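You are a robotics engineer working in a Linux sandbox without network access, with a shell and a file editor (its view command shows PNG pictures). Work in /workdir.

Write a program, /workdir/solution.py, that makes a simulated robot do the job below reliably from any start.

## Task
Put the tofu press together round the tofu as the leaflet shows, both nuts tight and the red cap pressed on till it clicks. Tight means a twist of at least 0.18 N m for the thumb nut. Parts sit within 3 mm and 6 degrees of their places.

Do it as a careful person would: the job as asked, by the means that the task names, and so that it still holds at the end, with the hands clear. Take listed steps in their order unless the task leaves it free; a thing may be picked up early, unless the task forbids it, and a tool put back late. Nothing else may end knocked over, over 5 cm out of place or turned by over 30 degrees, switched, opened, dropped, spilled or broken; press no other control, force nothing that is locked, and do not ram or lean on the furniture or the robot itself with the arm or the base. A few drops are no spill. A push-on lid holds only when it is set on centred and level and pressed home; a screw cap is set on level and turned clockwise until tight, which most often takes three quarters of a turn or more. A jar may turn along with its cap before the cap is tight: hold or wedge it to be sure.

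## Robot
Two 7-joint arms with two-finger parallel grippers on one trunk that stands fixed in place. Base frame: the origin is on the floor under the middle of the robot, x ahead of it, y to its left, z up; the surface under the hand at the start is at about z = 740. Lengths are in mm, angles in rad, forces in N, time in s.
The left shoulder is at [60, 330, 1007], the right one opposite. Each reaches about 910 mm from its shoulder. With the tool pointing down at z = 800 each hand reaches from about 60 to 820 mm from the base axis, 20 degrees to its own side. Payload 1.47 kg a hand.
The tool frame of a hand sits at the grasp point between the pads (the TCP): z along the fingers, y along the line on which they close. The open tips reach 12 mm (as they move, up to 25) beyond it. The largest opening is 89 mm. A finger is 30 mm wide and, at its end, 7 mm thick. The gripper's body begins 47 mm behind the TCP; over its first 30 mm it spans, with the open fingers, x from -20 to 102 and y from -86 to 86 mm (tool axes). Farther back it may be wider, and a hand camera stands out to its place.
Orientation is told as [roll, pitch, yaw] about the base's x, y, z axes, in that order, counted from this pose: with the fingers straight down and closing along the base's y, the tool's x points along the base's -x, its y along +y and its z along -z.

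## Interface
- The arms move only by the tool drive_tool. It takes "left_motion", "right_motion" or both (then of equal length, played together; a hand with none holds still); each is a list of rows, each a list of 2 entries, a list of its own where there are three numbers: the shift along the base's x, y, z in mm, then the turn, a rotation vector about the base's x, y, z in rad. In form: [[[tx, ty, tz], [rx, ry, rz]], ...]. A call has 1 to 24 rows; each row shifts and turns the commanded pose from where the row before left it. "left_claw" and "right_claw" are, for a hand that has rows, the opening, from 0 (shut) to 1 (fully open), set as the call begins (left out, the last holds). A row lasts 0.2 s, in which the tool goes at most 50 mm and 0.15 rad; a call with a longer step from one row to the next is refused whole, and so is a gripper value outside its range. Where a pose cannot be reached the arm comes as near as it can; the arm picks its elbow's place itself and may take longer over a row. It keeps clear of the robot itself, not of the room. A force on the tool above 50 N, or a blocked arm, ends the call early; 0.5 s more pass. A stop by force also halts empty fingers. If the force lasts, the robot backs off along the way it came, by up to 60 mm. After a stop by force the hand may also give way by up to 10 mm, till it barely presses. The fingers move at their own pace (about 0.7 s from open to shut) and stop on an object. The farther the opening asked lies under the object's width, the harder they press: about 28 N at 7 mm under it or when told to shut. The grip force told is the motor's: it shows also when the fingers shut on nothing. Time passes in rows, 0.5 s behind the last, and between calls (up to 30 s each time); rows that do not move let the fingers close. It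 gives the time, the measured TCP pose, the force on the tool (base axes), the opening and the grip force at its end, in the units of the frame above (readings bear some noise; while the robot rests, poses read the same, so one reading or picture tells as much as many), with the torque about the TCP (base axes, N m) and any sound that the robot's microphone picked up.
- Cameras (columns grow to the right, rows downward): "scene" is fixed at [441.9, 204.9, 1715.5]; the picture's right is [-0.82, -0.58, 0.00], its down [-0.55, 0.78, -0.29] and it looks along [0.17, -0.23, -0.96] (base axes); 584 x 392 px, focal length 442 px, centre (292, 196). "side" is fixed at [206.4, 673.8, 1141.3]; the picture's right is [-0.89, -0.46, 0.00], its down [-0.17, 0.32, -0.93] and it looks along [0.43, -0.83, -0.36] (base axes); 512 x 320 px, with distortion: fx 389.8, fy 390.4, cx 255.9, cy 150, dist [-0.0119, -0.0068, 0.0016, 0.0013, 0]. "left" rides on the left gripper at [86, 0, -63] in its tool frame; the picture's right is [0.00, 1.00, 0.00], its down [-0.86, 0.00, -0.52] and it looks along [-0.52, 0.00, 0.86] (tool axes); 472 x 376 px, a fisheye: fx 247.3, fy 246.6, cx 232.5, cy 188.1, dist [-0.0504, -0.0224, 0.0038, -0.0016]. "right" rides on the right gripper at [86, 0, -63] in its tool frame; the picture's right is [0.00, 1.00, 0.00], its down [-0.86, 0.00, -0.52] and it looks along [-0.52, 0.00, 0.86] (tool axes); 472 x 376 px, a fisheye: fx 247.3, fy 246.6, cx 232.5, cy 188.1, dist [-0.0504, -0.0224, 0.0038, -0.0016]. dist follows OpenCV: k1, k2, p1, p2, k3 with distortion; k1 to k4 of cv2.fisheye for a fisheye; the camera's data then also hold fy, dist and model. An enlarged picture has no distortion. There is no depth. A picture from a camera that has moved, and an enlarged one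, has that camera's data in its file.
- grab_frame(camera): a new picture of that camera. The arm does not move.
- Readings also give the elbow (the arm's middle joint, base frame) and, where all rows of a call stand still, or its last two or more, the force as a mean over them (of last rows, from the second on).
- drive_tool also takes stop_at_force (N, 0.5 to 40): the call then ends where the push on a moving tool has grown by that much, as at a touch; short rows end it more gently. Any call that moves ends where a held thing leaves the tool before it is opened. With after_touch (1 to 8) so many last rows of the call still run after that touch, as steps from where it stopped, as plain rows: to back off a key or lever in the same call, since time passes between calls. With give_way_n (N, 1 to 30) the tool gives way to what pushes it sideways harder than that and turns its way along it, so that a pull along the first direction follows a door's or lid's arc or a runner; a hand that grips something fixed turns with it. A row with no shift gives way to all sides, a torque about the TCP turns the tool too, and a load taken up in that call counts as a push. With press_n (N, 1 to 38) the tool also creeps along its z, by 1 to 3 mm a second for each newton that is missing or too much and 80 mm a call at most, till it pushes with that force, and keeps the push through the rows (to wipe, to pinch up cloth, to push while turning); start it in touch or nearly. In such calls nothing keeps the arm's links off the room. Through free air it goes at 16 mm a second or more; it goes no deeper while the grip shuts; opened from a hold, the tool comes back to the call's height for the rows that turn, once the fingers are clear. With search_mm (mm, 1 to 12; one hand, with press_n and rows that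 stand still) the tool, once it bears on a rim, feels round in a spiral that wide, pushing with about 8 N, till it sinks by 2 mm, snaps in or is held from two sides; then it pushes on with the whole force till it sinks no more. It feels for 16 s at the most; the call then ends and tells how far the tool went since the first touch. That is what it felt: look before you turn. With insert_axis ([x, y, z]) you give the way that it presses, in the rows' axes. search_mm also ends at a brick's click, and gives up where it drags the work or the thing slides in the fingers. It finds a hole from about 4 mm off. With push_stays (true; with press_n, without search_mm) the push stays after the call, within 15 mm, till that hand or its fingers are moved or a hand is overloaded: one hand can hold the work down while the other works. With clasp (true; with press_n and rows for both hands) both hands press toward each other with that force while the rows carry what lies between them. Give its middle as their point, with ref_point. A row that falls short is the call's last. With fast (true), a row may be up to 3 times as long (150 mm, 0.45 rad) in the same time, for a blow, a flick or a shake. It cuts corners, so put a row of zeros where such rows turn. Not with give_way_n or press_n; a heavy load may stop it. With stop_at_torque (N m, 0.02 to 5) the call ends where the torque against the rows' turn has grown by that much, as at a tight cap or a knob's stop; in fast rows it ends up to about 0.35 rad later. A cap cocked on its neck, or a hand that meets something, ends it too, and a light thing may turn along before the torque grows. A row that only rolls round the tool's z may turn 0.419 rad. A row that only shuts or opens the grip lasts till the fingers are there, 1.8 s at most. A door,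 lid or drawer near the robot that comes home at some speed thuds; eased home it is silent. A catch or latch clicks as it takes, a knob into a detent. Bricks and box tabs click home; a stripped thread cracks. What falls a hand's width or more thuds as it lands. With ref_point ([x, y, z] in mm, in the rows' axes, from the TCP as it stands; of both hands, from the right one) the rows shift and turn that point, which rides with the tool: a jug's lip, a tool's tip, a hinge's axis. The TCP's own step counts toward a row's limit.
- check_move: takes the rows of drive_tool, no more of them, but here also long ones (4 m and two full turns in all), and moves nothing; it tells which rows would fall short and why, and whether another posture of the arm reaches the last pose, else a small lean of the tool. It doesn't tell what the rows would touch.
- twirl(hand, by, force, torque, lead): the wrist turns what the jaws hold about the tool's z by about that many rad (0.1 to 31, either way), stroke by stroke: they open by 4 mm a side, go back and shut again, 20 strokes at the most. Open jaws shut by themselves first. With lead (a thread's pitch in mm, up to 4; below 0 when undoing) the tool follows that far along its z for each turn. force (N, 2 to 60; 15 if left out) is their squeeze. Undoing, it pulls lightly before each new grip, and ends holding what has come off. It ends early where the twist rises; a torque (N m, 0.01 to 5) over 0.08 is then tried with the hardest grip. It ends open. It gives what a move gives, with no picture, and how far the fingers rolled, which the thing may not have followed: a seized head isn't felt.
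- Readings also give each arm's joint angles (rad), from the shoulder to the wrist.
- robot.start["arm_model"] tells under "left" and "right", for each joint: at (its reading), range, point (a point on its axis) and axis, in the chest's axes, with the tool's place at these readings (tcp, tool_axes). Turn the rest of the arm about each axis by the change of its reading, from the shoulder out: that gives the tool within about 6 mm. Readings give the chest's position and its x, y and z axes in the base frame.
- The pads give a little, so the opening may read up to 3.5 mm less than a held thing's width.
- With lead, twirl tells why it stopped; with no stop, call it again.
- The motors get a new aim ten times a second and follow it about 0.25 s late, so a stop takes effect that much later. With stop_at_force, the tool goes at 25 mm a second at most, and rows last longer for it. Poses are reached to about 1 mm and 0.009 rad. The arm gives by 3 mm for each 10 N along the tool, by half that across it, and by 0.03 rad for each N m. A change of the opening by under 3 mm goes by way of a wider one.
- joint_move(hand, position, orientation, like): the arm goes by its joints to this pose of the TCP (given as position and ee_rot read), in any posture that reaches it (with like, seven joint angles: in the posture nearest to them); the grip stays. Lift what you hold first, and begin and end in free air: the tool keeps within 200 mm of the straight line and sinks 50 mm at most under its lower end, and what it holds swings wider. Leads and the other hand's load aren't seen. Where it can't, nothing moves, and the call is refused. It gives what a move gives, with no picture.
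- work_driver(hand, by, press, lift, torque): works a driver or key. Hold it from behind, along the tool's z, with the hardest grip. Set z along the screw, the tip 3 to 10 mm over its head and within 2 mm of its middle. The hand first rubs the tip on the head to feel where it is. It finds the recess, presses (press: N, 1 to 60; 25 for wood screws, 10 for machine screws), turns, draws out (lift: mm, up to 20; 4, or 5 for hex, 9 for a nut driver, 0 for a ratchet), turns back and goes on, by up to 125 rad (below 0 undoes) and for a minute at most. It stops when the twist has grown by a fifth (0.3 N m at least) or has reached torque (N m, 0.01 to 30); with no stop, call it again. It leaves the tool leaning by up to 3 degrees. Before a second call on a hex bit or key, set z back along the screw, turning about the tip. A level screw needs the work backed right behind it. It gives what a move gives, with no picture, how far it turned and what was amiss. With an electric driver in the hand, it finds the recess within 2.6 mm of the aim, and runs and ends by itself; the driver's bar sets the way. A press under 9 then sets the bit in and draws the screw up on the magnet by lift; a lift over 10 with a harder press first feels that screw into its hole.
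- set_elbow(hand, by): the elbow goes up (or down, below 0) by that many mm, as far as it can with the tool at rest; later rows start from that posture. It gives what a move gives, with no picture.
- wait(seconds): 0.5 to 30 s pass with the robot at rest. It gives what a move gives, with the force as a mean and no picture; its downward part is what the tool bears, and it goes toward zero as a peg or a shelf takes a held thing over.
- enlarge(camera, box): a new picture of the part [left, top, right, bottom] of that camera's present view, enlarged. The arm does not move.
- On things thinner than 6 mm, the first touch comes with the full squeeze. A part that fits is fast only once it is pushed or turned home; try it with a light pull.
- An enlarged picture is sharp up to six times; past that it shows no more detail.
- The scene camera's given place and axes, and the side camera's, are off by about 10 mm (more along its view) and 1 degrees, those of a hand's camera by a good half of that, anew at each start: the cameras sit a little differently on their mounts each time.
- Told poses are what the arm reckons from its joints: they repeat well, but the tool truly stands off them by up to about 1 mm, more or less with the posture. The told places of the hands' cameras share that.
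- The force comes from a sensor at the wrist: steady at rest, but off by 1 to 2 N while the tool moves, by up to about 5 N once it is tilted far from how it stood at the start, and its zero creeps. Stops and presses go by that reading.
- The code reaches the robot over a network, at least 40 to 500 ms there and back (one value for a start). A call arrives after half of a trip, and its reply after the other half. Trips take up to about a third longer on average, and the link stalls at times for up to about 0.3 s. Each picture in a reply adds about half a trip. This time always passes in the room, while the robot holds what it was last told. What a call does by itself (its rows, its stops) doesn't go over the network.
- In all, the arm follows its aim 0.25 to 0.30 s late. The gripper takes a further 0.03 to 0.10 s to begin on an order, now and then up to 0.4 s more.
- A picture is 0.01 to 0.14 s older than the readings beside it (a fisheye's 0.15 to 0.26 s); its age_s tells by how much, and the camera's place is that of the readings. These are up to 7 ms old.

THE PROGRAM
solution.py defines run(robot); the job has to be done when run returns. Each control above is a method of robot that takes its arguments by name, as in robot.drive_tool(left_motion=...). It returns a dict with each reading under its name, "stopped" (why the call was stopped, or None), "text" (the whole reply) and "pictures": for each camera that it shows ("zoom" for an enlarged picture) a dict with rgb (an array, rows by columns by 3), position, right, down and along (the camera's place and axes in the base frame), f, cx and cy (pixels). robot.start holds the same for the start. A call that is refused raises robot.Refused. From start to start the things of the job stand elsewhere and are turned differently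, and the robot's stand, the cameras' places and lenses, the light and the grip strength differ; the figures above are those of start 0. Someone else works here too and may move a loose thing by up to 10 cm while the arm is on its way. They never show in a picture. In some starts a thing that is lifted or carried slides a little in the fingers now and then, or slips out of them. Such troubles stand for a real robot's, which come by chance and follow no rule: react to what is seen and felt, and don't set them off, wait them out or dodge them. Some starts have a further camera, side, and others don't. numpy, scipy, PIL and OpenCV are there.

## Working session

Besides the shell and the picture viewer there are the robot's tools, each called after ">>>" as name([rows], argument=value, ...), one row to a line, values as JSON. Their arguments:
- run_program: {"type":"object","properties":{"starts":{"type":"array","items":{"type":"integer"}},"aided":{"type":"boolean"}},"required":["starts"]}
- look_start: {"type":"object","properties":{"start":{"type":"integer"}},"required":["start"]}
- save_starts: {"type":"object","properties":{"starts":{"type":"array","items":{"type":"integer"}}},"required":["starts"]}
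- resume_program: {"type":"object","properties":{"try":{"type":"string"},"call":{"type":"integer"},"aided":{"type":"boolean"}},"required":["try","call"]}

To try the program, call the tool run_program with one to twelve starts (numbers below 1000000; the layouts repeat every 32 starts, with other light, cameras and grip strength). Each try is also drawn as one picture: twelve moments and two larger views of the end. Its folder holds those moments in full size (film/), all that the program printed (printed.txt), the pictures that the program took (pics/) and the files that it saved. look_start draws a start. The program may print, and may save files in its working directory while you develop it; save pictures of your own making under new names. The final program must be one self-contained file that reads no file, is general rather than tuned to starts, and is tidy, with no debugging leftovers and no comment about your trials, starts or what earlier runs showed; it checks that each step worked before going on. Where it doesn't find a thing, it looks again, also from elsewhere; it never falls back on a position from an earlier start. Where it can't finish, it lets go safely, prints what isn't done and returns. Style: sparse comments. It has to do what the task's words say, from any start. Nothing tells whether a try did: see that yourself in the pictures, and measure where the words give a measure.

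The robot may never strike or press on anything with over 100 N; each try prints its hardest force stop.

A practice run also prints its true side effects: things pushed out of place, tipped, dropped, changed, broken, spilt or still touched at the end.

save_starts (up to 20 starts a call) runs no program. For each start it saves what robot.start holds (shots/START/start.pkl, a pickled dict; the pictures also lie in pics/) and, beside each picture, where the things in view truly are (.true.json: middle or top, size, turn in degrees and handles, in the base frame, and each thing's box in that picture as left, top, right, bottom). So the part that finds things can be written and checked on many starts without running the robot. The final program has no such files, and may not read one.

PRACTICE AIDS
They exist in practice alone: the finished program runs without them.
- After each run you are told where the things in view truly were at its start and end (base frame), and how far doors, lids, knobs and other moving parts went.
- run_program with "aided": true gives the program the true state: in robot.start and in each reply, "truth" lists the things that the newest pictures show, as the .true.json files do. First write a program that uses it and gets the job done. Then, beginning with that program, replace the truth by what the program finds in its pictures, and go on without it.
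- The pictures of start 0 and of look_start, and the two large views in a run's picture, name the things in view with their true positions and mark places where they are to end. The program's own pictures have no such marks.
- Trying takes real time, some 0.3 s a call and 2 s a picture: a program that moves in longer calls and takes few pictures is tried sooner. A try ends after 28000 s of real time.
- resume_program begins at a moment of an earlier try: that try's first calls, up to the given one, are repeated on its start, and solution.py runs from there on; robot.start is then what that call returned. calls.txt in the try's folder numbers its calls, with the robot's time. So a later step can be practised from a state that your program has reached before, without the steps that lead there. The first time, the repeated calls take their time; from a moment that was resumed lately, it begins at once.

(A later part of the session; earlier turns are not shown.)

```bash
cd /workdir && cat src/e_table.py src/f_plan.py
```

```text
# ---------------------------------------------------------------- what lies where

@dataclass(eq=False)
class Thing:
    kind: Kind
    seat: np.ndarray = None     # its place on the base
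    entry: float = 0.0          # how far over that place it may first touch
    pose: np.ndarray = None
    lost_at: np.ndarray = None
    mounted: bool = False
    fast: bool = False          # it has clicked, or is screwed tight

    def lose(self):
        self.lost_at, self.pose, self.mounted = apply(self.pose, self.kind.body.centre), None, False

    def lies_plainly(self):
        """Whether it lies upright on the table, for all that is known."""
        if self.pose is None:
            return self.lost_at is None
        return tilt_of(self.pose) < 0.06 + abs(self.kind.lean) and self.pose[2, 3] < TABLE + 8


def differ(kind, a, b):
    """By how many millimetres and radians two poses of a thing differ."""
    change = inv(a) @ b
    return norm(change[:3, 3]), max(abs(wrap(yaw_of(change), kind.period)) * (kind.period >= PI), tilt_of(change))


class Table:
    def __init__(self, robot):
        self.arms = Arm(robot, "left"), Arm(robot, "right")
        self.scene = Camera(robot, "scene")
        self.leaflet, self.base, self.dish = Thing(LEAFLET), Thing(BASE), Thing(DISH)
        self.parts = [Thing(kind, flat(*place, height), entry) for kind, place, height, entry in (
            (CAP, SPOUT, 30, 10), (GRID, RECESS, 24, 6), (TOFU, RECESS, 40, 0), (MOULD, RECESS, 30, 46),
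            (PLATE, RECESS, 76, 12), (BAR, RECESS, 111, 24), (NUT, POSTS[0], 127, 8), (NUT, POSTS[1], 127, 8))]

    def standing(self, *without):
        without += tuple(arm.load for arm in self.arms)
        return [thing for thing in (self.leaflet, self.base, self.dish, *self.parts)
                if thing.pose is not None and thing not in without]

    def on_base(self):
        return [part for part in self.standing(self.leaflet, self.base, self.dish)
                if part.kind.body.lowest(part.pose) > TABLE + 20
                and norm(apply(inv(self.base.pose) @ part.pose, part.kind.body.centre)[:2] / (115, 72), np.inf) < 1]

    def on_seat(self, part):
        """Whether a part sits in its place; a cap or a nut may still have to be made fast."""
        seat = self.base.pose @ part.seat
        rise = np.clip(part.pose[2, 3] - seat[2, 3], 0, part.entry * (part.kind in (CAP, NUT)))
        shift, turn = differ(part.kind, raised(seat, rise), part.pose)
        return shift < 2.4 and turn < 4 * DEG

    def put(self, thing, pose):
        if thing is self.base and thing.pose is not None:
            for part in self.on_base():
                part.pose = pose @ inv(thing.pose) @ part.pose
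        thing.pose, thing.lost_at = pose, None

    def pair_nuts(self):
        """Gives the left nut to the left stud."""
        a, b = self.parts[-2:]
        if all(nut.pose is not None and nut.lies_plainly() for nut in (a, b)):
            if (a.pose - b.pose)[1, 3] * (self.base.pose @ (a.seat - b.seat))[1, 3] < 0:
                a.seat, b.seat = b.seat, a.seat

    def gap(self, body, pose, *without):
        return min((thing.kind.body.gap(body, inv(thing.pose) @ pose) for thing in self.standing(*without)), default=99)

    def neighbours(self, part, within):
        gaps = {other: other.kind.body.gap(part.kind.body, inv(other.pose) @ part.pose) for other in self.standing(part)}
        return sorted((other for other in gaps if gaps[other] < within), key=gaps.get)

    def room(self, arm, pose, width, *without):
        """Free space round hand and forearm. The fingers get by with a third as much."""
        fingers, rest = hand_bodies(round(width))
        if fingers.lowest(pose) < TABLE + 1:
            return 0
        wrist = arm.wrist(pose)
        forearm = wrist + np.outer((0, 70, 140), unit(arm.shoulder - wrist))
        return min(3 * self.gap(fingers, pose, *without), self.gap(rest, pose, *without),
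                   rest.lowest(pose) - TABLE, wrist[2] - 70 - TABLE,
                   *(t.kind.body.distance(apply(inv(t.pose), forearm)) - 70 for t in self.standing(*without)))

    def skyline(self, cell, margin):
        """A map of how high things stand, indexed by x / cell and (y + 1000) / cell."""
        heights = np.zeros((2000 // cell,) * 2, np.float32)
        boxes = [box for thing in self.standing() for box in apply(thing.pose, thing.kind.body.corners)]
        for box in sorted(boxes, key=lambda box: box[:, 2].max()):
            outline = ((box[:, 1::-1] + (1000, 0)) / cell).round().astype(np.int32)
            cv2.fillConvexPoly(heights, cv2.convexHull(outline), box[:, 2].max() - TABLE)
        return cv2.dilate(heights, cv2.getStructuringElement(cv2.MORPH_ELLIPSE, (2 * margin // cell + 1,) * 2))

    def look(self, camera, box=None):
        view = camera.look(box)
        for arm in self.arms:
            arm.mask(view, own=arm.camera is camera)
        return view

    def blockers(self, thing, guess=None):
        """(shape, pose) of all that may hide a thing. What is on the base goes along with a guess at its pose."""
        riding = self.on_base() if thing is self.base and thing.pose is not None else []
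        return ([(other.kind.shape, guess @ inv(thing.pose) @ other.pose if other in riding else other.pose)
                 for other in self.standing(thing, self.dish, self.leaflet)]
                + [(arm.load.kind.shape, arm.pose @ arm.held) for arm in self.arms if arm.load])

    def measure(self, views, thing, guesses, doubt=LYING):
        return fit(views, thing.kind.shape, guesses, doubt, blockers=self.blockers(thing, guesses[0]))

    def follow(self, view, thing, least=0.8):
        """Measures a thing anew if it shows about where it was."""
        share, pose = self.measure([view], thing, [thing.pose])
        if share > least:
            self.put(thing, pose)
        return share > least

    def candidates(self, view, thing):
        taken = [other.pose for other in self.standing(thing) if other.kind.colour is thing.kind.colour]
        poses = []
        for score, pose in spot(view, thing.kind, frame((0, 0, TABLE), (0, thing.kind.lean, 0))):
            if score > 0.4 and all(norm((pose - other)[:2, 3]) > 25 for other in poses + taken):
                poses.append(pose)
        if self.dish.pose is not None and thing in self.parts:
            poses = [raised(p, 4 * (DISH.body.distance(apply(inv(self.dish.pose), [p[:3, 3]])) < 3)) for p in poses]
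        return poses[:3]

    def identify(self, view, thing, pose, doubt=LYING):
        """The exact pose of a thing that seems to be about there, or None if it is something else."""
        share, pose = self.measure([view], thing, [pose], doubt)
        if thing is self.base and share < 0.93:
            share, pose = max((self.measure([view], thing, [pose @ flat(0, 0, 0, turn)], doubt) for turn in (0, PI)),
                              key=lambda item: item[0])
        if thing.kind.colour is GREEN and slotted(view, pose) != (thing.kind is GRID):
            return None
        return pose if share > (0.72 if thing is self.base else 0.65) else None

    def find(self, view, thing):
        """Looks for a thing in a hand's picture."""
        if thing.pose is not None and self.follow(view, thing):
            return True
        for pose in self.candidates(view, thing) if thing.lies_plainly() else []:
            pose = self.identify(view, thing, pose)
            if pose is not None:
                self.put(thing, pose)
                return True
        return thing.pose is not None and self.follow(view, thing, 0.65)

    def close_up(self, view, kind, pose):
        pixels = view.project(pose, np.vstack(kind.shape.corners))
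        box = self.scene.square((pixels.min(0) + pixels.max(0)) / 2, 0.6 * np.ptp(pixels, axis=0).max())
        return self.look(self.scene, box)

    def survey(self):
        """Brings all that the scene camera shows up to date. Gives the things that it saw."""
        view, seen = self.look(self.scene), []
        for thing in (self.leaflet, self.base, self.dish, *self.parts)[:None if self.scene.calibrated else 2]:
            if thing.mounted or any(thing is arm.load for arm in self.arms):
                continue
            if thing.lies_plainly() and self.find_from_afar(view, thing):
                seen.append(thing)
            if thing.pose is not None and thing is not self.dish and (thing in seen or thing is self.leaflet):
                view.cover(thing.pose, thing.kind.shape.corners, 2)
        return seen

    def find_from_afar(self, view, thing):
        guesses = self.candidates(view, thing)
        for guess in guesses if thing.pose is not None else []:
            turn = wrap(yaw_of(guess) - yaw_of(thing.pose), PI)
            if norm((guess - thing.pose)[:2, 3]) < 14 and (abs(turn) < 0.15 or thing.kind.period < PI):
                return True
        if thing.pose is not None and view.shows(view.project(thing.pose, thing.kind.body.points)).mean() < 0.8:
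            return False
        for guess in guesses:
            if thing in (self.leaflet, self.dish):
                pose = fit([view], thing.kind.shape, [guess])[1]
            else:
                pose = self.identify(self.close_up(view, thing.kind, guess), thing, guess, AFAR)
                if pose is None:
                    continue
                pose = flat(*view.on_level(view.project(pose, [(0, 0, 0)])[0], guess[2, 3]), yaw_of(pose))
            self.put(thing, pose)
            return True
        return False

    def align_scene(self):
        """Corrects the scene camera's pose, so that it sees the base where a hand measured it."""
        view = self.look(self.scene)
        self.scene.calibrated = True
        for guess in self.candidates(view, self.base):
            guess = flat(*guess[:3, 3], yaw_of(self.base.pose))
            share, seen = fit([self.close_up(view, BASE, guess)], BASE.shape, [guess], AFAR)
            if share > 0.6:
                self.scene.correction = inv(view.mount) @ self.base.pose @ inv(seen) @ view.mount
                self.leaflet.pose = None
                return

    def without_lookalikes(self, views, part):
        """The views, with the other things that could pass for this part left out of account."""
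        views = list(views)
        for view, other in itertools.product(views, self.standing(part)):
            if other is self.leaflet or other.kind.colour is part.kind.colour and (other.fast or not other.mounted):
                view.cover(other.pose, other.kind.shape.corners, 2)
            elif other is self.base and part.kind is NUT:
                view.cover(other.pose, BASE.shape.corners[1:], 1)
        return views

    def patches(self, view, part):
        """Places where a picture shows a patch that could be this part, however it lies; the likeliest first."""
        view, = self.without_lookalikes([view], part)
        blobs = cv2.morphologyEx((colour_votes(view, part.kind) > 0).astype(np.uint8), cv2.MORPH_OPEN, np.ones((2, 2)))
        _, _, stats, middles = cv2.connectedComponentsWithStats(blobs)
        face, found = np.ptp(part.kind.body.points, axis=0)[:2].prod(), []
        for area, middle in zip(stats[1:, 4], middles[1:]):
            place = view.on_level(middle, TABLE + 20)
            size = area / view.scale(place) ** 2 / face
            if 0.12 < size < 2.5 and 220 < place[0] < 1000 and abs(place[1]) < 650:
                found.append((abs(math.log(size)) + (0 if part.lost_at is None else norm(place - part.lost_at) / 120), place))
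        return [place for _, place in sorted(found, key=lambda item: item[0])][:3]

    def make_out(self, views, part, middle):
        """Finds how a part lies, whichever way up, from close views of it. Tells whether that worked."""
        kind, blockers, found = part.kind, self.blockers(part), []
        views = self.without_lookalikes(views, part)
        guesses = [pose for score, pose in tumbles(views, kind, middle, blockers) if score > 0.3]
        twists = (PI, 0, 0), (PI / 2, 0, 0), (-PI / 2, 0, 0), (0, 0, kind.period / 2)
        guesses += [pose @ turned(np.eye(4), twist, kind.body.centre) for pose in guesses[:3] for twist in twists]
        for guess in guesses:
            agree, pose = refine(views, kind.shape, guess, FALLEN, frame(apply(guess, kind.body.centre)), blockers)
            if agree.mean() > 0.6:
                found.append((agree.sum() - (~agree).sum(), pose))
        if found:
            self.put(part, self.settled(part, max(found, key=lambda item: item[0])[1]))
        return bool(found)

    def settled(self, part, pose):
        """A measured pose, made level if it nearly is."""
        stance, pose = part.kind.stance(pose)
        up = (pose @ frame(rotvec=-np.radians(stance.turn)))[:3, 2]
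        if up[2] > math.cos(0.02 + 1.5 / part.kind.body.radius):
            pose = turned(pose, np.cross(up, UP), apply(pose, part.kind.body.centre))
            gap = part.kind.body.lowest(pose) - TABLE
            pose = raised(pose, -gap * (gap < 2.5))
        return pose


# ---------------------------------------------------------------- planning

LIFT = 25.0
CRUISE = TABLE + 185


@dataclass(eq=False)
class Grasp:
    cost: float
    hold: np.ndarray    # the tool in the part's frame
    shut: np.ndarray    # the same, once the fingers have turned the part square
    width: float
    opening: float
    depth: float        # how far the fingers go in from clear over the part
    tilt: float
    square: bool        # the pads lie flat on the part
    rest: np.ndarray    # how the part is put down on the table
    tips: bool          # whether that tips it over


def lets_go(tool, width):
    """Whether the hand can open at this pose over a table at height 0."""
    return (tool[2, 2] < -0.55 and hand_bodies(round(width + 12))[1].lowest(tool) > 12
            and all(hand_bodies(round(w))[0].lowest(tool) > 1.5 for w in (width, width + 12)))


@functools.lru_cache(None)
def grasps(kind, stance):
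    """Ways to take a part, the plainest first. A leaning hand reaches farther."""
    lying = kind.resting(frame(rotvec=np.radians(stance.turn)))
    small, tumbled = kind.period < PI, stance.tip is not None
    all_round = small and abs(lying[2, 2]) > 0.5
    signs = (1, -1)[:tumbled * (1 + (kind.two_faced or stance.turn == OVER))]
    tipped = [kind.resting(frame(rotvec=sign * np.radians(stance.tip)) @ lying) for sign in signs]
    slants = np.array([0] if small else [0, -1, 1, -2, 2])
    styles = [(roll, skew, 18, 0) for roll in slants * 7.5 * DEG for skew in slants[:1 if tumbled else 5] * 12 * DEG]
    styles += [(0, 0, 7, 0), (0, 0, 7, 1)][:2 - small]
    found = []
    for turn in np.arange(0, 6.28, max(kind.period, PI / 8) if all_round else PI / 2):
        posed = lying if all_round else flat(0, 0, 0, turn) @ lying
        spun = flat(0, 0, 0, turn * all_round)
        *others, box = sorted(apply(posed, kind.body.corners), key=lambda box: box[:, 2].max())
        (length, width, _), middle, top = np.ptp(box, axis=0), box.mean(0), box[:, 2].max()
        if width > 70:
            continue
        ledge = max([0] + [other[:, 2].max() for other in others if other[:, 2].max() < stance.grip])
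        for slide, tilt, (roll, skew, spare, shallow) in itertools.product(
                np.linspace(-1, 1, 5) * min(kind.slide, length / 2), np.arange(-30, 51, 5 if small else 10) * DEG, styles):
            rise, end, sin, cos = abs(math.sin(roll)), tip(width), math.sin(tilt), math.cos(tilt)
            opening = min(width + spare + 32 * abs(math.sin(skew)) + (top - stance.grip) * rise, WIDEST)
            low = max(stance.grip, shallow * (top - 7), ledge + 1.5 + (opening / 2 + 7) * rise - (end - tip(opening)) * cos)
            back = end * sin if tumbled else math.copysign(max(0, end * abs(sin) - 16 * cos + 2), tilt)
            hand = frame(rotvec=(roll, 0, 0)) @ tool_pose((-back, 0, (low - top) / 2 + end * cos + 16 * abs(sin)),
                                                          PI, (0, -tilt, 0))
            hold, shut = (inv(posed) @ flat(middle[0] + slide, middle[1], (top + low) / 2, s) @ hand for s in (skew, 0))
            aside, _, ahead = apply(inv(shut), kind.body.centre) * (small and (tumbled or slide != 0))
            if low + width / 2 * rise > top - 3 or abs(aside) > 11 or ahead > end + 1:
                continue
            rest = next((pose for pose in tipped if lets_go(pose @ shut, width)), lying)
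            cost = (max(abs(tilt), tilt_of(rest @ shut @ DOWN)) + (3 - 2.5 * tumbled) * abs(roll) + 4 * abs(skew)
                    + abs(slide) / 80 + (18 - spare) / 50 + 0.4 * shallow + max(0, ahead - end + 3) / 15
                    + 1.5 * (tumbled and rest is lying))
            found.append(Grasp(cost, spun @ hold, spun @ shut, width, opening, (top - low + 7) / cos, tilt,
                               roll == skew == 0, rest @ inv(spun), rest is not lying))
    return sorted(found, key=lambda grasp: grasp.cost)


class Planner:
    def __init__(self, table):
        self.table = table

    def strain(self, arm, pose, width, part, lift=LIFT):
        """How awkward a pose is; infinite if it is out of reach or too tight."""
        room = self.table.room(arm, pose, width, part) if pose[2, 2] < -0.5 and arm.reaches(pose, lift) else 0
        return math.inf if room < 8 else max(0, 20 - room) / 20 + max(0, 15 - arm.slack(pose)) / 100

    def picks(self, part, to_seat):
        """(arm, grasp, seat) for taking a part, the best first; the seat is turned to suit the grasp."""
        kind, options, best = part.kind, [], math.inf
        stance, steepest = kind.stance(part.pose)[0], {NUT: 0.0, CAP: 0.4}.get(kind, 0.6)
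        for grasp, arm in itertools.product(grasps(kind, stance), self.table.arms):
            if grasp.cost > best + 0.4:
                break
            if to_seat and (stance.tip or not grasp.square or abs(grasp.tilt) > steepest):
                continue
            pick = part.pose @ grasp.hold
            cost = grasp.cost + self.strain(arm, pick, grasp.opening, part)
            if (cost == math.inf or kind.body.gap(hand_bodies(round(grasp.opening))[1], grasp.hold) < 6
                    or self.table.room(arm, pick @ frame((0, 0, -grasp.depth)), grasp.opening, part) < 8):
                continue
            cost += 0.06 * abs(arm.winding(pick) - arm.winding(arm.pose)) + norm((pick - arm.pose)[:2, 3]) / 1500
            for turn in np.arange(0, 6.28, max(kind.period, PI / 4)) if to_seat else [0]:
                seat, extra = part.seat @ flat(0, 0, 0, turn), 0
                if to_seat:
                    place = self.table.base.pose @ seat @ grasp.hold
                    extra = self.strain(arm, raised(place, 6), grasp.width + 12, part, part.entry + 18)
                    extra += 0.05 * abs(arm.winding(place) - arm.winding(pick))
                    if kind is NUT and abs(arm.winding(place) - 3.05 - 2.25 * arm.side) > 0.4:
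                        continue
                if extra < math.inf:
                    options.append((cost + extra, arm, grasp, seat if to_seat else None))
                    best = min(best, cost + extra)
        return [option[1:] for option in sorted(options, key=lambda option: option[0])]

    def free_places(self, arm, avoid=()):
        """Tool poses that lay the held part on a free spot of the table, handy for both arms."""
        body, grasp, tool = arm.load.kind.body, arm.grasp, arm.grasp.rest @ inv(arm.held)
        here, home = arm.pose[:2, 3], self.table.base.pose[:2, 3]
        yaw = swing_and_yaw(arm.pose)[1] - swing_and_yaw(tool)[1]

        def detour(spot):
            handy = min(other.slack(other.upright((*spot, TABLE + 60), PI)) for other in self.table.arms)
            return norm(spot - here) + 0.5 * norm(spot - home) + 500 * (handy < 20)

        spots = sorted(np.mgrid[340 + 64 * grasp.tips:661:32, -320:321:32].reshape(2, -1).T, key=detour)
        for margin, place, turn in itertools.product((40, 22), spots, sorted(np.arange(-6, 6) * PI / 6, key=abs)):
            spot = flat(*place, TABLE, yaw + turn)
            pose = spot @ grasp.rest
            gap = min([self.table.gap(body, pose)] + [BASE.body.gap(body, inv(base) @ pose) for base in avoid])
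            if (gap > margin * (1 + 0.6 * grasp.tips)
                    and self.strain(arm, spot @ tool, arm.width + 12, arm.load) < 0.2 + 0.4 * grasp.tips):
                yield spot @ tool

    def outlook(self, arm, place, winding):
        """A free pose from which the hand's camera sees a place."""
        pose = arm.drawn_in(arm.upright((*place[:2], TABLE + 200), winding) @ frame((40, 0, 0)))
        while self.table.room(arm, pose, arm.width) < 20 or norm((pose[:3, 3] - arm.shoulder)[:2]) < 200:
            pose = arm.drawn_in(shifted(pose, (math.copysign(10, 450 - pose[0, 3]), 0, 4)))
        return pose

    def low_course(self, arm, goal):
        """The course from which a load would fall least far: round what stands between rather than over it."""
        cell = 4
        skyline, outline = self.table.skyline(cell, 16), apply(arm.held, arm.load.kind.body.points)

        def risk(course):
            cells = ((np.array([apply(pose, outline)[:, :2] for pose in course]) + (0, 1000)) / cell).round().astype(int)
            heights = skyline[cells[..., 0], cells[..., 1]].max(1)
            steps = norm(np.diff(cells, axis=0), axis=2).mean(1)
            return (12 + np.maximum(heights[:-1], heights[1:])) @ steps + 10 * heights.max()

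        courses = [arm.course(goal)]
        for heading in yaw_of(self.table.base.pose) + np.arange(8) * PI / 4:
            gate = shifted(goal, apply(flat(0, 0, 0, heading), (130, 0, 0)))
            straight = arm.course(gate)
            for swerve in (0, -70, 70, -140, 140):
                via = shifted(straight[len(straight) // 2], swerve * unit(np.cross(UP, (gate - arm.pose)[:3, 3])))
                if all(arm.reaches(p) and p[0, 3] > 340 and abs(p[1, 3]) < 420 for p in (via, gate)):
                    courses.append(arm.course(via) + arm.course(gate, via)[1:] + arm.course(goal, gate)[1:])
        return min(courses, key=risk)

    def way(self, arm, goal):
        """Poses that lead to the goal clear of all that stands between. A load stays as low as it can."""
        course = self.low_course(arm, goal) if arm.load else arm.course(goal)
        lowest = min(arm.pose[2, 3], goal[2, 3])
        if not arm.load and len(course) > 3:
            lowest = max(lowest, CRUISE)

        def at(pose, z):
            return arm.drawn_in(raised(pose, z - pose[2, 3]))

        def free(pose):
            if arm.load:
                body, placed = arm.load.kind.body, pose @ arm.held
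                if min(self.table.gap(body, placed), body.lowest(placed) - TABLE) < 14:
                    return False
            return self.table.room(arm, pose, arm.width) > 20

        levels = np.arange(lowest, TABLE + 340, 10)
        heights = [next((z for z in levels if free(at(pose, z))), TABLE + 340) for pose in course[:-1]]
        heights = np.array([max(arm.pose[2, 3], heights[0]), *heights[1:], goal[2, 3]])
        heights = np.minimum(np.maximum.accumulate(heights), np.maximum.accumulate(heights[::-1])[::-1])
        heights = [heights[max(i - 1, 0):i + 2].max() for i in range(len(course))]
        return ([at(arm.pose, z) for z in np.arange(arm.pose[2, 3] + 40, heights[0], 40)]
                + [at(pose, z) for pose, z in zip(course, heights)]
                + [at(goal, z) for z in np.arange(goal[2, 3] + 40, heights[-1], 40)[::-1]] + [goal])

    def workable(self, base, spare=0.0):
        """Whether an upright hand gets over each stud, and the base is well on the table."""
        return apply(base, BASE.body.points)[:, 0].min() > 300 and all(
            max(arm.slack(arm.upright(apply(base, (*post, STUD_TOP + 55)), PI)) for arm in self.table.arms) > spare
            for post in POSTS)

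    def pulls(self, wedged):
        """(parts in the way, post, shift, poses passed) for drawing the base within reach and off a wedged part."""
        base, options = self.table.base, []
        around = self.table.standing(base, *self.table.on_base())

        def gap(pose, thing):
            return BASE.body.gap(thing.kind.body, inv(pose) @ thing.pose)

        for post, heading in itertools.product(POSTS, np.arange(0, 6.28, PI / 12)):
            step, trailing, passed = 10 * np.array([math.cos(heading), math.sin(heading), 0]), base.pose, []
            for count in range(1, 26):
                # The base moves somewhere between going straight and trailing freely behind its post.
                held = apply(trailing, (*post, 0))
                lever = held - trailing[:3, 3]
                trailing = shifted(turned(trailing, np.cross(lever, step) / (lever @ lever + 90 ** 2), held), step)
                passed += [shifted(base.pose, count * step), trailing]
                if all(self.workable(pose, 8) and (not wedged or gap(pose, wedged) > 35) for pose in passed[-2:]):
                    in_way = [thing for thing in around
                              if min(gap(pose, thing) for pose in passed) < min(18, gap(base.pose, thing) - 3)]
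                    if all(thing in self.table.parts and thing is not wedged for thing in in_way):
                        cost = 10 * count + 200 * len(in_way) + 150 * differ(BASE, base.pose, trailing)[1]
                        options.append((cost, in_way, post, count * step, passed))
                    break
        return [option[1:] for option in sorted(options, key=lambda option: option[0])]

    def post_holds(self, post, shift):
        """(arm, tool pose) for taking a post of the base under its thread."""
        base = self.table.base
        for tilt, arm, winding in itertools.product(np.arange(0, 51, 10) * DEG, self.table.arms,
                                                    PI + np.array([0, 0.4, -0.4, 0.8, -0.8, 1.6, -1.6])):
            point = apply(base.pose, (*post, 100))
            pose = arm.upright(point, winding) @ frame(rotvec=(0, tilt, 0)) @ frame((0, 0, -14))
            if (BASE.body.gap(hand_bodies(36)[1], inv(base.pose) @ pose) > 8 and self.strain(arm, pose, 36, base, 50) < 0.3
                    and arm.reaches(shifted(pose, shift), 50)
                    and self.table.room(arm, shifted(pose, shift), 36, base, *self.table.on_base()) > 14):
                yield arm, pose
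```

```bash
cd /workdir && cat src/g_job.py; cat t/debug.py; cat t/tr.sh t/ed.py
```

```text
# ---------------------------------------------------------------- the job

ATTEMPTS = 6


class Job:
    def __init__(self, robot):
        self.robot = robot
        self.table = Table(robot)
        self.planner = Planner(self.table)
        self.arms, self.base, self.parts = self.table.arms, self.table.base, self.table.parts
        self.shaken = False     # something may have fallen on what is already put together

    def travel(self, arm, goal):
        arm.follow(self.planner.way(arm, goal), rest=2)
        if norm((goal - arm.pose)[:3, 3]) > 3:
            arm.settle(goal, 0)

    def park(self, arm):
        place = arm.shoulder + (240, 70 * arm.side, 0)
        if norm(place - arm.pose[:3, 3]) > 10:
            arm.follow(self.planner.way(arm, arm.upright(place, np.clip(arm.joints[6] + PI, 1, 5.2))), rest=1)
            arm.straighten()

    def use(self, arm):
        self.park(self.arms[arm is self.arms[0]])
        if not arm.camera.calibrated:
            self.calibrate(arm)
        return arm

    def nearer_arm(self, place):
        return self.use(self.arms[bool(place[1] < 0)])

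    def views_round(self, arm, place, count=4, radius=None):
        """Pictures of a place from all round; with a radius, close ones."""
        if arm.width < 80:
            arm.grip(WIDEST)
        for winding in np.linspace(0.8, 5.4, count)[::1 if arm.joints[6] < 0 else -1]:
            self.travel(arm, self.planner.outlook(arm, place, winding))
            yield self.table.look(arm.camera, radius and arm.camera.fisheye_box(place, radius))

    def calibrate(self, arm):
        """Looks at the base from all round, to learn how the hand's camera sits."""
        sightings, base = [], self.base.pose
        for view in self.views_round(arm, base[:3, 3], 5):
            for guess in self.table.candidates(view, self.base)[:1] + [base]:
                pose = self.table.identify(view, self.base, guess, LOOSE)
                if pose is not None:
                    sightings.append((view, pose))
                    base = flat(*pose[:2, 3], TABLE, yaw_of(pose))
                    break
        if len(sightings) < 4:
            raise Setback(f"the {arm.name} camera does not find the base")
        arm.camera.correction, base = fit_camera(sightings)
        arm.camera.calibrated = True
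        self.table.put(self.base, base)

    def overviews(self):
        for arm, (x, y) in itertools.product(self.arms, ((360, 340), (600, 380), (640, 110), (380, 110))):
            self.park(self.arms[arm is self.arms[0]])
            self.travel(arm, arm.drawn_in(arm.upright((x, y * arm.side, TABLE + 230), 0.5)))
            yield self.table.look(arm.camera)

    def signs_of(self, part):
        """Places where a missing part may be."""
        yield from self.table.patches(self.table.look(self.table.scene), part)
        if part.lost_at is not None:
            yield part.lost_at
        for view in self.overviews():
            yield from self.table.patches(view, part)[:1]

    def inspect(self, part, place):
        arm, kind = self.nearer_arm(place), part.kind
        middle = gather(self.table.without_lookalikes(self.views_round(arm, place), part), kind, place)
        return middle is not None and self.table.make_out(
            self.views_round(self.nearer_arm(middle), middle, radius=1.3 * kind.body.radius + 20), part, middle)

    def search(self, thing):
        """Finds a thing: from afar with the arms out of the way, then with the hands' cameras."""
        for arm in self.arms:
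            self.park(arm)
        if thing in self.table.survey():
            return
        if thing is self.base:
            found = any(self.table.find(view, thing) for view in self.overviews())
        else:
            found = any(self.inspect(thing, place) for place in self.signs_of(thing))
        if not found:
            thing.lost_at = None
            raise Setback(f"the {thing.kind.name} is not to be seen")

    def see_base(self, view):
        if not self.table.find(view, self.base):
            raise Setback("the base is no longer where it was")

    def choose(self, part, to_seat):
        for direct in (True, False)[not to_seat:]:
            for arm, grasp, seat in self.planner.picks(part, direct)[:12]:
                self.use(arm)
                poses = [part.pose @ grasp.hold] + ([self.base.pose @ seat @ grasp.hold] if direct else [])
                if arm.can_pass(*(p for pose in poses for p in (arm.drawn_in(raised(pose, 100)), pose))):
                    return arm, grasp, seat
        raise Setback(f"no hand gets at the {part.kind.name}")

    def approach(self, part, to_seat):
        """Brings open fingers to just over a part, by sight. Gives arm, grasp and seat."""
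        kind, looked = part.kind, False
        for _ in range(8):
            arm, grasp, seat = self.choose(part, to_seat)
            near = part.pose @ grasp.hold @ frame((0, 0, -grasp.depth))
            hover = arm.drawn_in(raised(near, 55))
            arrived = looked and norm((hover - arm.pose)[:2, 3]) < 25 and norm(turn_of(inv(hover) @ arm.pose)) < 0.25
            if not arrived:
                self.travel(arm, hover)
            if abs(arm.width - grasp.opening) > 1.5:
                arm.grip(grasp.opening)
            if arrived:
                arm.settle(near, 1)
            before, view = part.pose, self.table.look(arm.camera)
            looked = self.table.find(view, part)
            if kind is CAP and abs(before[2, 2]) > 0.99:
                part.pose = shifted(before, (part.pose - before)[:3, 3])
            change = inv(before) @ part.pose
            if arrived and looked and norm(change[:3, 3]) < 3 and norm(turn_of(change)) < 0.08:
                return arm, grasp, seat
            if not arrived and not looked:
                part.lose()
                raise Setback(f"the {kind.name} is no longer where it was")
            for other in self.table.neighbours(part, 60):
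                if not other.mounted:
                    self.table.follow(view, other, 0.85)
        part.lose()
        raise Setback(f"the {kind.name} does not stay put")

    def seize(self, part, to_seat):
        """Shuts the fingers on a part. Gives the arm, and the seat if the grasp serves for putting it there."""
        kind = part.kind
        arm, grasp, seat = self.approach(part, to_seat)
        pick = part.pose @ grasp.hold
        if arm.feel((pick - arm.pose)[:3, 3], 4, step=3)["stopped"] and arm.pose[2, 3] > pick[2, 3] + 3:
            part.lose()
            raise Setback(f"the fingers met something beside the {kind.name}")
        for extra in np.arange(0, 2.5, 0.35):
            arm.grip(grasp.width - kind.squeeze - extra)
            if arm.squeeze > 2.6 or kind is not TOFU:
                break
        if arm.squeeze < 2 or arm.width > grasp.width + 8:
            part.lose()
            raise Setback(f"the fingers did not shut on the {kind.name}")
        arm.load, arm.grasp, arm.held = part, grasp, inv(arm.pose) @ pick @ inv(grasp.shut)
        arm.held[1, 3] = inv(grasp.shut)[1, 3]
        return arm, seat

    def take(self, part, to_seat):
        arm, seat = self.seize(part, to_seat)
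        if arm.feel(LIFT * UP, 8, step=4.5)["stopped"]:
            arm.release().lose()
            raise Setback(f"the {part.kind.name} does not come up")
        self.see_load(arm)
        self.table.survey()
        return arm, seat

    def see_load(self, arm):
        """Measures how the part lies in the fingers. Gives the picture."""
        kind, view = arm.load.kind, self.table.look(arm.camera)
        best, held = 0, arm.held
        for doubt in (PINCHED, GRIPPED, FALLEN)[kind.period == PI:]:
            share, pose = fit([view], kind.shape, [arm.pose @ held], doubt, arm.pose)
            if share > best + 0.07:
                best, arm.held = share, inv(arm.pose) @ pose
            if best > 0.88:
                break
        if best < 0.55:
            arm.held = held
            raise Setback(f"the {kind.name} has shifted in the fingers")
        return view

    def let_go(self, arm):
        arm.release()
        arm.grip(arm.width + 12)
        if arm.grasp.tips or not arm.grasp.square:
            arm.feel(-arm.pose[:3, 2] * (arm.grasp.depth + 10), 8, step=4.5)
        arm.rise(65)

    def lay_down(self, arm, avoid=()):
        part = arm.load
        for goal in itertools.islice(self.planner.free_places(arm, avoid), 30):
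            if arm.can_pass(raised(goal, LIFT), goal):
                self.travel(arm, raised(goal, 18))
                arm.feel(-24 * UP, 2.5, step=2)
                self.let_go(arm)
                if arm.grasp.tips:
                    part.lose()
                else:
                    part.pose = self.table.settled(part, raised(part.pose, TABLE - part.kind.body.lowest(part.pose)))
                return
        raise Setback(f"there is no free place for the {part.kind.name}")

    def move_aside(self, part, avoid=()):
        self.lay_down(self.take(part, False)[0], avoid)
        if part.pose is None:
            self.search(part)

    def draw_base(self, wedged=None):
        """Draws the base by a post, to within reach and off a wedged part."""
        for in_way, post, shift, passed in self.planner.pulls(wedged):
            if not any(self.planner.post_holds(post, shift)):
                continue
            for part in in_way:
                self.move_aside(part, passed)
            for arm, pose in self.planner.post_holds(post, shift):
                if self.use(arm).can_pass(raised(pose, 50), pose, shifted(pose, shift)):
                    return self.pull_post(arm, inv(self.base.pose) @ pose, shift)
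        raise Setback("the base cannot be drawn to a better place")

    def pull_post(self, arm, hold, shift):
        start = self.base.pose
        self.travel(arm, arm.drawn_in(raised(start @ hold, 70)))
        arm.grip(36)
        self.see_base(self.table.look(arm.camera))
        if differ(BASE, start, self.base.pose)[0] > 10:
            raise Setback("the base is no longer where it was")
        arm.settle(raised(self.base.pose @ hold, 50), 1)
        if arm.feel(-50 * UP, 5, step=5)["stopped"]:
            raise Setback("the fingers met something beside the post")
        arm.grip(7)
        if abs(arm.width - 14) > 3:
            raise Setback("the fingers did not shut on the post")
        arm.feel(shift, 25, step=5)
        self.table.put(self.base, shifted(self.base.pose, (arm.pose - self.base.pose @ hold)[:3, 3] * (1, 1, 0)))
        arm.grip(36)
        arm.rise(80)
        self.see_base(self.table.look(arm.camera))

    def make_room(self, part):
        """Moves away whatever keeps the fingers from a part."""
        for other in self.table.neighbours(part, 30):
            if other is self.base and part not in self.table.on_base():
                self.draw_base(part)
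            elif other in self.parts and not other.mounted and self.planner.picks(other, False):
                self.move_aside(other)
            else:
                continue
            part.lose()
            return self.search(part)
        raise Setback(f"no hand gets at the {part.kind.name}")

    def aim(self, arm, seat):
        """Measures base and held part in one picture. Gives the tool's pose with the part on its seat."""
        for attempt in range(4):
            goal = flat(*self.base.pose[:3, 3], yaw_of(self.base.pose)) @ seat @ inv(arm.held)
            over = raised(goal, arm.load.entry + 23)
            if attempt and norm((over - arm.pose)[:3, 3]) < 8:
                return goal
            if arm.slack(over) < -8 or self.table.room(arm, raised(goal, 6), arm.width) < 4:
                break
            self.travel(arm, over)
            self.see_base(self.see_load(arm))
        raise Setback(f"the {arm.load.kind.name} cannot be put in as it is held")

    def insert(self, arm, seat):
        """Lowers the held part onto its seat; a cap or a nut only as far as it goes by itself."""
        part = arm.load
        for offset in ((0, 0, 0), (0, 0, 0), (0.8, 0, 0), (-0.8, 0, 0), (0, 0.8, 0), (0, -0.8, 0)):
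            goal = self.aim(arm, seat @ frame(offset))
            arm.settle(raised(goal, part.entry + 4), 3 if part.kind in (GRID, BAR, NUT) else 1)
            arm.feel((goal[2, 3] - 4 - arm.pose[2, 3]) * UP, 3, step=1.5)
            if arm.pose[2, 3] < goal[2, 3] + (9.5 if part.kind in (CAP, NUT) else 2):
                return
            arm.rise(goal[2, 3] + part.entry + 23 - arm.pose[2, 3])
        raise Setback(f"the {part.kind.name} does not go down onto its seat")

    def press_home(self, arm):
        arm.load.fast = any(arm.feel(-18 * UP, force).get("heard") for force in (16, 22))
        if not arm.load.fast:
            raise Setback("the cap did not click")
        self.let_go(arm)

    def screw_down(self, arm):
        """Runs the held nut down its stud, stroke by stroke, and tightens it."""
        arm.spin(arm.stroke(), PITCH, stop_at_torque=0.15)
        nut = arm.release()
        for _ in range(14):
            arm.grip(NUT_WIDTH + 11)
            arm.spin(-(arm.stroke(-1) // NUT.period) * NUT.period)
            arm.grip(NUT_WIDTH - 3)
            if arm.squeeze < 1:
                break
            if arm.spin(arm.stroke(), PITCH, stop_at_torque=0.15) and self.tighten(arm):
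                nut.fast = True
                arm.grip(NUT_WIDTH + 12)
                return arm.rise(65)
        nut.lose()
        raise Setback("the nut does not get tight")

    def tighten(self, arm):
        """Turns with the hardest grip till the twist is well over the mark or the jaws begin to give."""
        arm.grip(0)
        flats, twists = arm.width, []
        while arm.stroke() > -0.3 and len(twists) < 30:
            arm.spin(0.06)
            twists.append(arm.twist)
            flats, twist = min(flats, arm.width), np.mean(twists[-5:])
            if len(twists) > 6 and twist > 0.4 or arm.width > flats + 0.9:
                return twist > 0.2
            if len(twists) > 8 and twist < 0.06:
                break
        return False

    def sits(self, views, part):
        """Whether the pictures show a part in its place."""
        seat = self.base.pose @ part.seat
        turns = np.arange(3) * NUT.period / 3 if part.kind is NUT else [0]
        share, part.pose = self.table.measure(views, part, [seat @ flat(0, 0, 0, turn) for turn in turns])
        return share > 0.55 and self.table.on_seat(part)

    def verify(self, arm, part):
        view = self.table.look(arm.camera)
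        self.see_base(view)
        if not self.sits([view], part):
            part.lose()
            raise Setback(f"the {part.kind.name} does not sit in its place")
        part.mounted = True

    def check_stack(self):
        """Looks whether the uppermost of the loosely stacked parts is still in its place."""
        for part in [part for part in self.parts if part.mounted and not part.fast][-1:]:
            place = self.base.pose[:3, 3]
            views = list(self.views_round(self.nearer_arm(place), place))
            self.see_base(views[0])
            if not self.sits(views, part):
                part.lose()
                raise Setback(f"the {part.kind.name} has left its place")
        self.shaken = False

    def get_bearings(self):
        self.search(self.base)
        self.park(self.nearer_arm(self.base.pose[:3, 3]))
        self.table.align_scene()

    def fetch(self, part):
        """Takes a part in a grasp that serves for its seat; frees, rights or shifts it first where need be."""
        for _ in range(7):
            if not self.planner.picks(part, False):
                self.make_room(part)
            elif self.shaken and not part.lies_plainly():
                self.move_aside(part)
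            else:
                if self.shaken:
                    self.check_stack()
                if not self.planner.workable(self.base.pose):
                    self.draw_base()
                self.table.pair_nuts()
                arm, seat = self.take(part, True)
                if seat is not None:
                    return arm, seat
                self.lay_down(arm)
                if part.pose is None:
                    self.search(part)
        raise Setback(f"no hand can bring the {part.kind.name} to its place")

    def mount(self, part):
        if not self.table.on_seat(part):
            part.fast = False
            for other in self.table.on_base()[::-1]:
                if other is not part and not other.mounted:
                    self.move_aside(other)
            arm, seat = self.fetch(part)
            self.insert(arm, seat)
        elif part.kind in (CAP, NUT) and not part.fast:
            arm, _ = self.seize(part, True)
            arm.feel(-3 * UP, 3)
        else:
            part.mounted = True
            return
        {CAP: self.press_home, NUT: self.screw_down}.get(part.kind, self.let_go)(arm)
        self.verify(arm, part)

    def clear_hands(self):
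        for arm in sorted(self.arms, key=lambda arm: arm.pose[2, 3]):
            if arm.load and arm.feel(20 * UP, 8, step=4.5)["stopped"]:
                arm.release().lose()
            if arm.load:
                self.table.survey()
                self.lay_down(arm)
            elif arm.squeeze > 1:
                arm.grip(arm.width + 10)
            self.park(arm)

    def assemble(self):
        setbacks, tidy = collections.Counter(), False
        while todo := [part for part in self.parts if not part.mounted]:
            try:
                if not tidy:
                    self.clear_hands()
                if not self.table.scene.calibrated:
                    self.get_bearings()
                self.table.survey()
                for part in todo:
                    if part.pose is None and (part is todo[0] or part.lost_at is not None):
                        self.search(part)
                self.mount(todo[0])
                tidy = True
            except (Setback, self.robot.Refused) as setback:
                print(f"Setback: {setback}.")
                tidy, self.shaken = False, True
                setbacks[todo[0]] += 1
                if setbacks[todo[0]] == ATTEMPTS:
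                    return

    def withdraw(self):
        for _ in range(3):
            with contextlib.suppress(Setback, self.robot.Refused):
                return self.clear_hands()


def run(robot):
    job = Job(robot)
    job.assemble()
    job.withdraw()
    left = [part.kind.name for part in job.parts if not part.mounted]
    print("Not in place: " + ", ".join(left) + "." if left else "The press is put together.")


# ======== debug appendix
import pickle, time, traceback
np.set_printoptions(precision=2, suppress=True, linewidth=170)
_N = {'press base': BASE, 'drain grid': GRID, 'firm tofu block': TOFU, 'tofu mould': MOULD, 'press plate': PLATE, 'cross bar': BAR, 'thumb nut': NUT, 'spout cap': CAP, 'tofu dish': DISH}
class _D: t = 0; n = 0; truth = []; job = None; log = None; pics = 0; last = {}; t0 = time.time(); quiet = False
def _p(*a):
    _D.log.write(f"[{_D.n} {_D.t:.0f}s] " + ' '.join(str(x) for x in a) + '\n'); _D.log.flush()
class _Robot:
    def __init__(s, r): s.r = r; s.start = r.start; s.Refused = r.Refused
    def __getattr__(s, name):
        def call(**k):
            try: r = getattr(s.r, name)(**k)
            except s.r.Refused as e: _p('REFUSED', name, e); raise
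            finally: _D.n += 1
            _D.t = r.get('time_s', _D.t)
            if name == 'enlarge':
                _D.truth = r.get('truth') or []; _D.pic = r['pictures']['zoom']
            elif name == 'check_move':
                if any('fall short' in x for x in r): _p('check', r['text'][:260].replace('\n', ' '))
            else:
                h = k.get('hand') or ('left' if 'left_motion' in k else 'right')
                o = {a: round(b * (WIDEST if 'claw' in a else 1), 1) for a, b in k.items() if 'motion' not in a and isinstance(b, (int, float))}
                extra = [l[:170] for l in r['text'].split('\n') if l and not l.startswith(('left_', 'right_', 'chest', 'time_s', 'stopped')) and 'joints allow' not in l]
                rows = np.array(k.get(h + '_motion', np.zeros((1, 2, 3))))
                _p('  .', h[0], len(rows) if name == 'drive_tool' else name, rows[:, 0].sum(0).round(1), o or '', r[h + '_position'], 'F', r[h + '_wrist_force'], 'M', r[h + '_moment'][2], 'w', r[h + '_width'], r[h + '_grasp_force'], 'j7', r[h + '_joint angles'][6], 'el', np.array(r[h + '_joint angles'][:6]), (r['stopped'] or '')[:45], *extra)
            return r
        return call
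def _wrap(cls, name, before=None, after=None):
    f = getattr(cls, name)
    def g(*a, **k):
        if before: before(*a, **k)
        r = f(*a, **k)
        if after: after(r, *a, **k)
        return r
    setattr(cls, name, g)
def _looked(v, table, cam, box=None):
    _D.pics += 1
    pickle.dump(dict(pic=_D.pic, cam=cam.name, corr=cam.correction, mount=cam.mount, wood=cam.wood, clear=np.packbits(v.clear), truth=_D.truth, n=_D.n,
                     arms=[(a.pose, a.width, a.load and a.load.kind.name, a.held) for a in table.arms], cams=[(c.correction, c.calibrated, c.wood) for c in (table.scene, *(a.camera for a in table.arms))],
                     things=[(t.kind.name, t.pose, t.mounted) for t in (table.leaflet, table.base, table.dish, *table.parts)]), open(f'v{_D.pics:03d}.pkl', 'wb'))
    _p('look', cam.name, f'v{_D.pics:03d}')
    for t in _D.truth:
        key = t['name']; c = np.array(t['centre']); old = _D.last.setdefault(key, [])
        if all(norm(c - o) > 3 for o in old[-(2 if 'nut' in key else 1):]):
            if len(old) > ('nut' in key): _p('   moved', key, c, t['yaw'], t['tilt'])
            if 'nut' in key and len(old) >= 2:
                keep = [o for o in old[-2:] if any(u['name'] == key and norm(o - u['centre']) < 3 for u in _D.truth)]
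                old += keep[:1] or old[-2:-1]
            old.append(c)
_wrap(Table, 'look', after=_looked)
def _err(kind, p):
    c = apply(p, (0, 0, kind.body.corners[..., 2].max() / 2))
    ts = [t for t in _D.truth if _N.get(t['name']) is kind]
    if not ts: return ''
    t = min(ts, key=lambda t: norm(t['centre'] - c))
    return f"err {(c - t['centre']).round(1)} {wrap(yaw_of(p) - (t['yaw'] + 22.5 * (kind is NUT)) * DEG, kind.period) / DEG:.1f} tilt {tilt_of(p) / DEG:.0f}/{t['tilt']}"
_fit = fit
def fit(views, shape, guesses, *a, **k):
    q, p = _fit(views, shape, guesses, *a, **k)
    kind = next(x for x in (*_N.values(), LEAFLET) if x.shape is shape)
    if q > 0: _p('   fit', kind.name, f'{q:.2f}', p[:3, 3].round(1), f'{yaw_of(p) / DEG:.1f}', (p[:2, 2] / DEG).round(1), 'd', (p - guesses[0])[:3, 3].round(1), _err(kind, p))
    return q, p
_gather = gather
def gather(views, kind, near):
    m = _gather(views, kind, near); _p('GATHER', kind.name, f'v{_D.pics:03d}', np.round(near).tolist(), None if m is None else m.round(1).tolist(), '' if m is None else _err(kind, frame(m - kind.body.centre))); return m
_wrap(Table, 'make_out', after=lambda r, s, v, part, m: _p('MADE_OUT', part.kind.name, f'v{_D.pics:03d}', m.round(1).tolist(), r and (part.kind.stance(part.pose)[0].turn, part.pose[:3, 3].round(1), _err(part.kind, part.pose))))
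for _m in ('calibrate', 'search', 'inspect', 'take', 'lay_down', 'draw_base', 'make_room', 'move_aside', 'check_stack', 'insert', 'screw_down', 'tighten', 'verify', 'mount', 'clear_hands'):
    _wrap(Job, _m, before=lambda s, *a, _m=_m, **k: _p('==' if _m == 'mount' else '--', _m, *[x.kind.name if isinstance(x, Thing) else x.name for x in a if isinstance(x, (Thing, Arm))], f'real {time.time() - _D.t0:.0f} cpu {time.process_time():.0f}'))
_wrap(Job, 'choose', after=lambda r, *a: _p('chose', r[0].name, f'tilt {r[1].tilt / DEG:.0f} cost {r[1].cost:.2f} open {r[1].opening:.0f}', 'tips' if r[1].tips else 'relay' if r[2] is None else ''))
_wrap(Setback, '__init__', before=lambda s, m: _p('!! SETBACK', m))
_run = run
def run(robot):
    _D.log = open('trace.txt', 'w')
    try: _run(_Robot(robot))
    except Exception: print(traceback.format_exc())
    print(f'calls {_D.n} pictures {_D.pics} sim {_D.t:.0f} real {time.time() - _D.t0:.0f} cpu {time.process_time():.0f}')
#!/bin/bash
# tr.sh RUN.START from to
d=$(ls -d /workdir/runs/$(printf %03d ${1%.*})_start${1#*.})
awk -F'[][ ]' -v a=$2 -v b=$3 '$2>=a && $2<=b' $d/trace.txt | sed 's/ el \[[^]]*\]//; s/{.stop_at_force.: /f/; s/{.stop_at_torque.: /t/; s/{.[a-z]*_claw.: /claw /; s/stopped in row/STOP/; s/ (.* hand): the \(force\|torque\)[a-z ]\{0,12\}//' | grep -v "look\|leaflet\|dish" | cut -c1-170
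def sub(f,a,b,n=1):
    p='/workdir/'+f;s=open(p).read()
    assert s.count(a)>=1,(f,a)
    assert n!=1 or s.count(a)==1,(f,a,s.count(a))
    open(p,'w').write(s.replace(a,b))
def between(f,a,b,new):
    p='/workdir/'+f;s=open(p).read();i=s.index(a);j=s.index(b,i+len(a)) if b else len(s)
    open(p,'w').write(s[:i]+new+s[j:])
```

```bash
cd /workdir && ls runs | tail -15; for d in runs/018_*; do echo == $d; cat $d/printed.txt | cut -c1-200; done; ls runs/018_start1
```

```text
016_start7
017_start2
017_start4
018_start1
018_start10
018_start11
018_start12
018_start13
018_start14
018_start15
018_start2
018_start3
018_start4
018_start8
018_start9
== runs/018_start1
Setback: the right hand was stopped: stopped in row 18 (right hand): the arm was blocked.
The press is put together.
calls 372 pictures 94 sim 701 real 1254 cpu 95
== runs/018_start10
Setback: the tofu has slipped out of the left hand.
Setback: the bar does not go down onto its seat.
Setback: there is no free place for the bar.
Setback: there is no free place for the bar.
Setback: there is no free place for the bar.
Setback: there is no free place for the bar.
Setback: there is no free place for the bar.
Not in place: bar, nut, nut.
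calls 323 pictures 103 sim 528 real 905 cpu 94
== runs/018_start11
The press is put together.
calls 329 pictures 82 sim 543 real 1039 cpu 79
== runs/018_start12
The press is put together.
calls 314 pictures 80 sim 617 real 1137 cpu 72
== runs/018_start13
The press is put together.
calls 364 pictures 91 sim 590 real 1094 cpu 80
== runs/018_start14
Setback: the nut has slipped out of the left hand.
Setback: no hand can bring the nut to its place.
Setback: no hand can bring the nut to its place.
Setback: there is no free place for the nut.
Setback: there is no free place for the nut.
Setback: there is no free place for the nut.
Not in place: nut.
calls 1033 pictures 358 sim 1867 real 2757 cpu 146
== runs/018_start15
Setback: the plate has slipped out of the right hand.
Setback: the bar has shifted in the fingers.
The press is put together.
calls 408 pictures 110 sim 757 real 1288 cpu 81
== runs/018_start2
The press is put together.
calls 340 pictures 85 sim 577 real 1069 cpu 91
== runs/018_start3
Setback: the mould has slipped out of the right hand.
Setback: no hand gets at the nut.
Setback: no hand gets at the nut.
Setback: no hand gets at the nut.
Setback: no hand gets at the nut.
Setback: no hand gets at the nut.
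Setback: no hand gets at the nut.
Not in place: nut, nut.
calls 247 pictures 93 sim 431 real 763 cpu 81
== runs/018_start4
Setback: the bar is not to be seen.
Setback: the bar is not to be seen.
Setback: the bar is not to be seen.
Setback: the bar is not to be seen.
Setback: the bar is not to be seen.
Setback: the bar is not to be seen.
Not in place: bar, nut, nut.
calls 534 pictures 222 sim 1140 real 1570 cpu 78
== runs/018_start8
The press is put together.
calls 335 pictures 82 sim 540 real 1030 cpu 56
== runs/018_start9
Setback: the bar does not go down onto its seat.
Setback: there is no free place for the bar.
Setback: there is no free place for the bar.
Setback: there is no free place for the bar.
Setback: there is no free place for the bar.
Setback: there is no free place for the bar.
Not in place: bar, nut, nut.
calls 260 pictures 82 sim 480 real 856 cpu 109
calls.txt
film
film.png
pics
printed.txt
solution.py
trace.txt
v001.pkl
v002.pkl
v003.pkl
v004.pkl
v005.pkl
v006.pkl
v007.pkl
v008.pkl
v009.pkl
v010.pkl
v011.pkl
v012.pkl
v013.pkl
v014.pkl
v015.pkl
v016.pkl
v017.pkl
v018.pkl
v019.pkl
v020.pkl
v021.pkl
v022.pkl
v023.pkl
v024.pkl
v025.pkl
v026.pkl
v027.pkl
v028.pkl
v029.pkl
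v030.pkl
v031.pkl
v032.pkl
v033.pkl
v034.pkl
v035.pkl
v036.pkl
v037.pkl
v038.pkl
v039.pkl
v040.pkl
v041.pkl
v042.pkl
v043.pkl
v044.pkl
v045.pkl
v046.pkl
v047.pkl
v048.pkl
v049.pkl
v050.pkl
v051.pkl
v052.pkl
v053.pkl
v054.pkl
v055.pkl
v056.pkl
v057.pkl
v058.pkl
v059.pkl
v060.pkl
v061.pkl
v062.pkl
v063.pkl
v064.pkl
v065.pkl
v066.pkl
v067.pkl
v068.pkl
v069.pkl
v070.pkl
v071.pkl
v072.pkl
v073.pkl
v074.pkl
v075.pkl
v076.pkl
v077.pkl
v078.pkl
v079.pkl
v080.pkl
v081.pkl
v082.pkl
v083.pkl
v084.pkl
v085.pkl
v086.pkl
v087.pkl
v088.pkl
v089.pkl
v090.pkl
v091.pkl
v092.pkl
v093.pkl
v094.pkl
```

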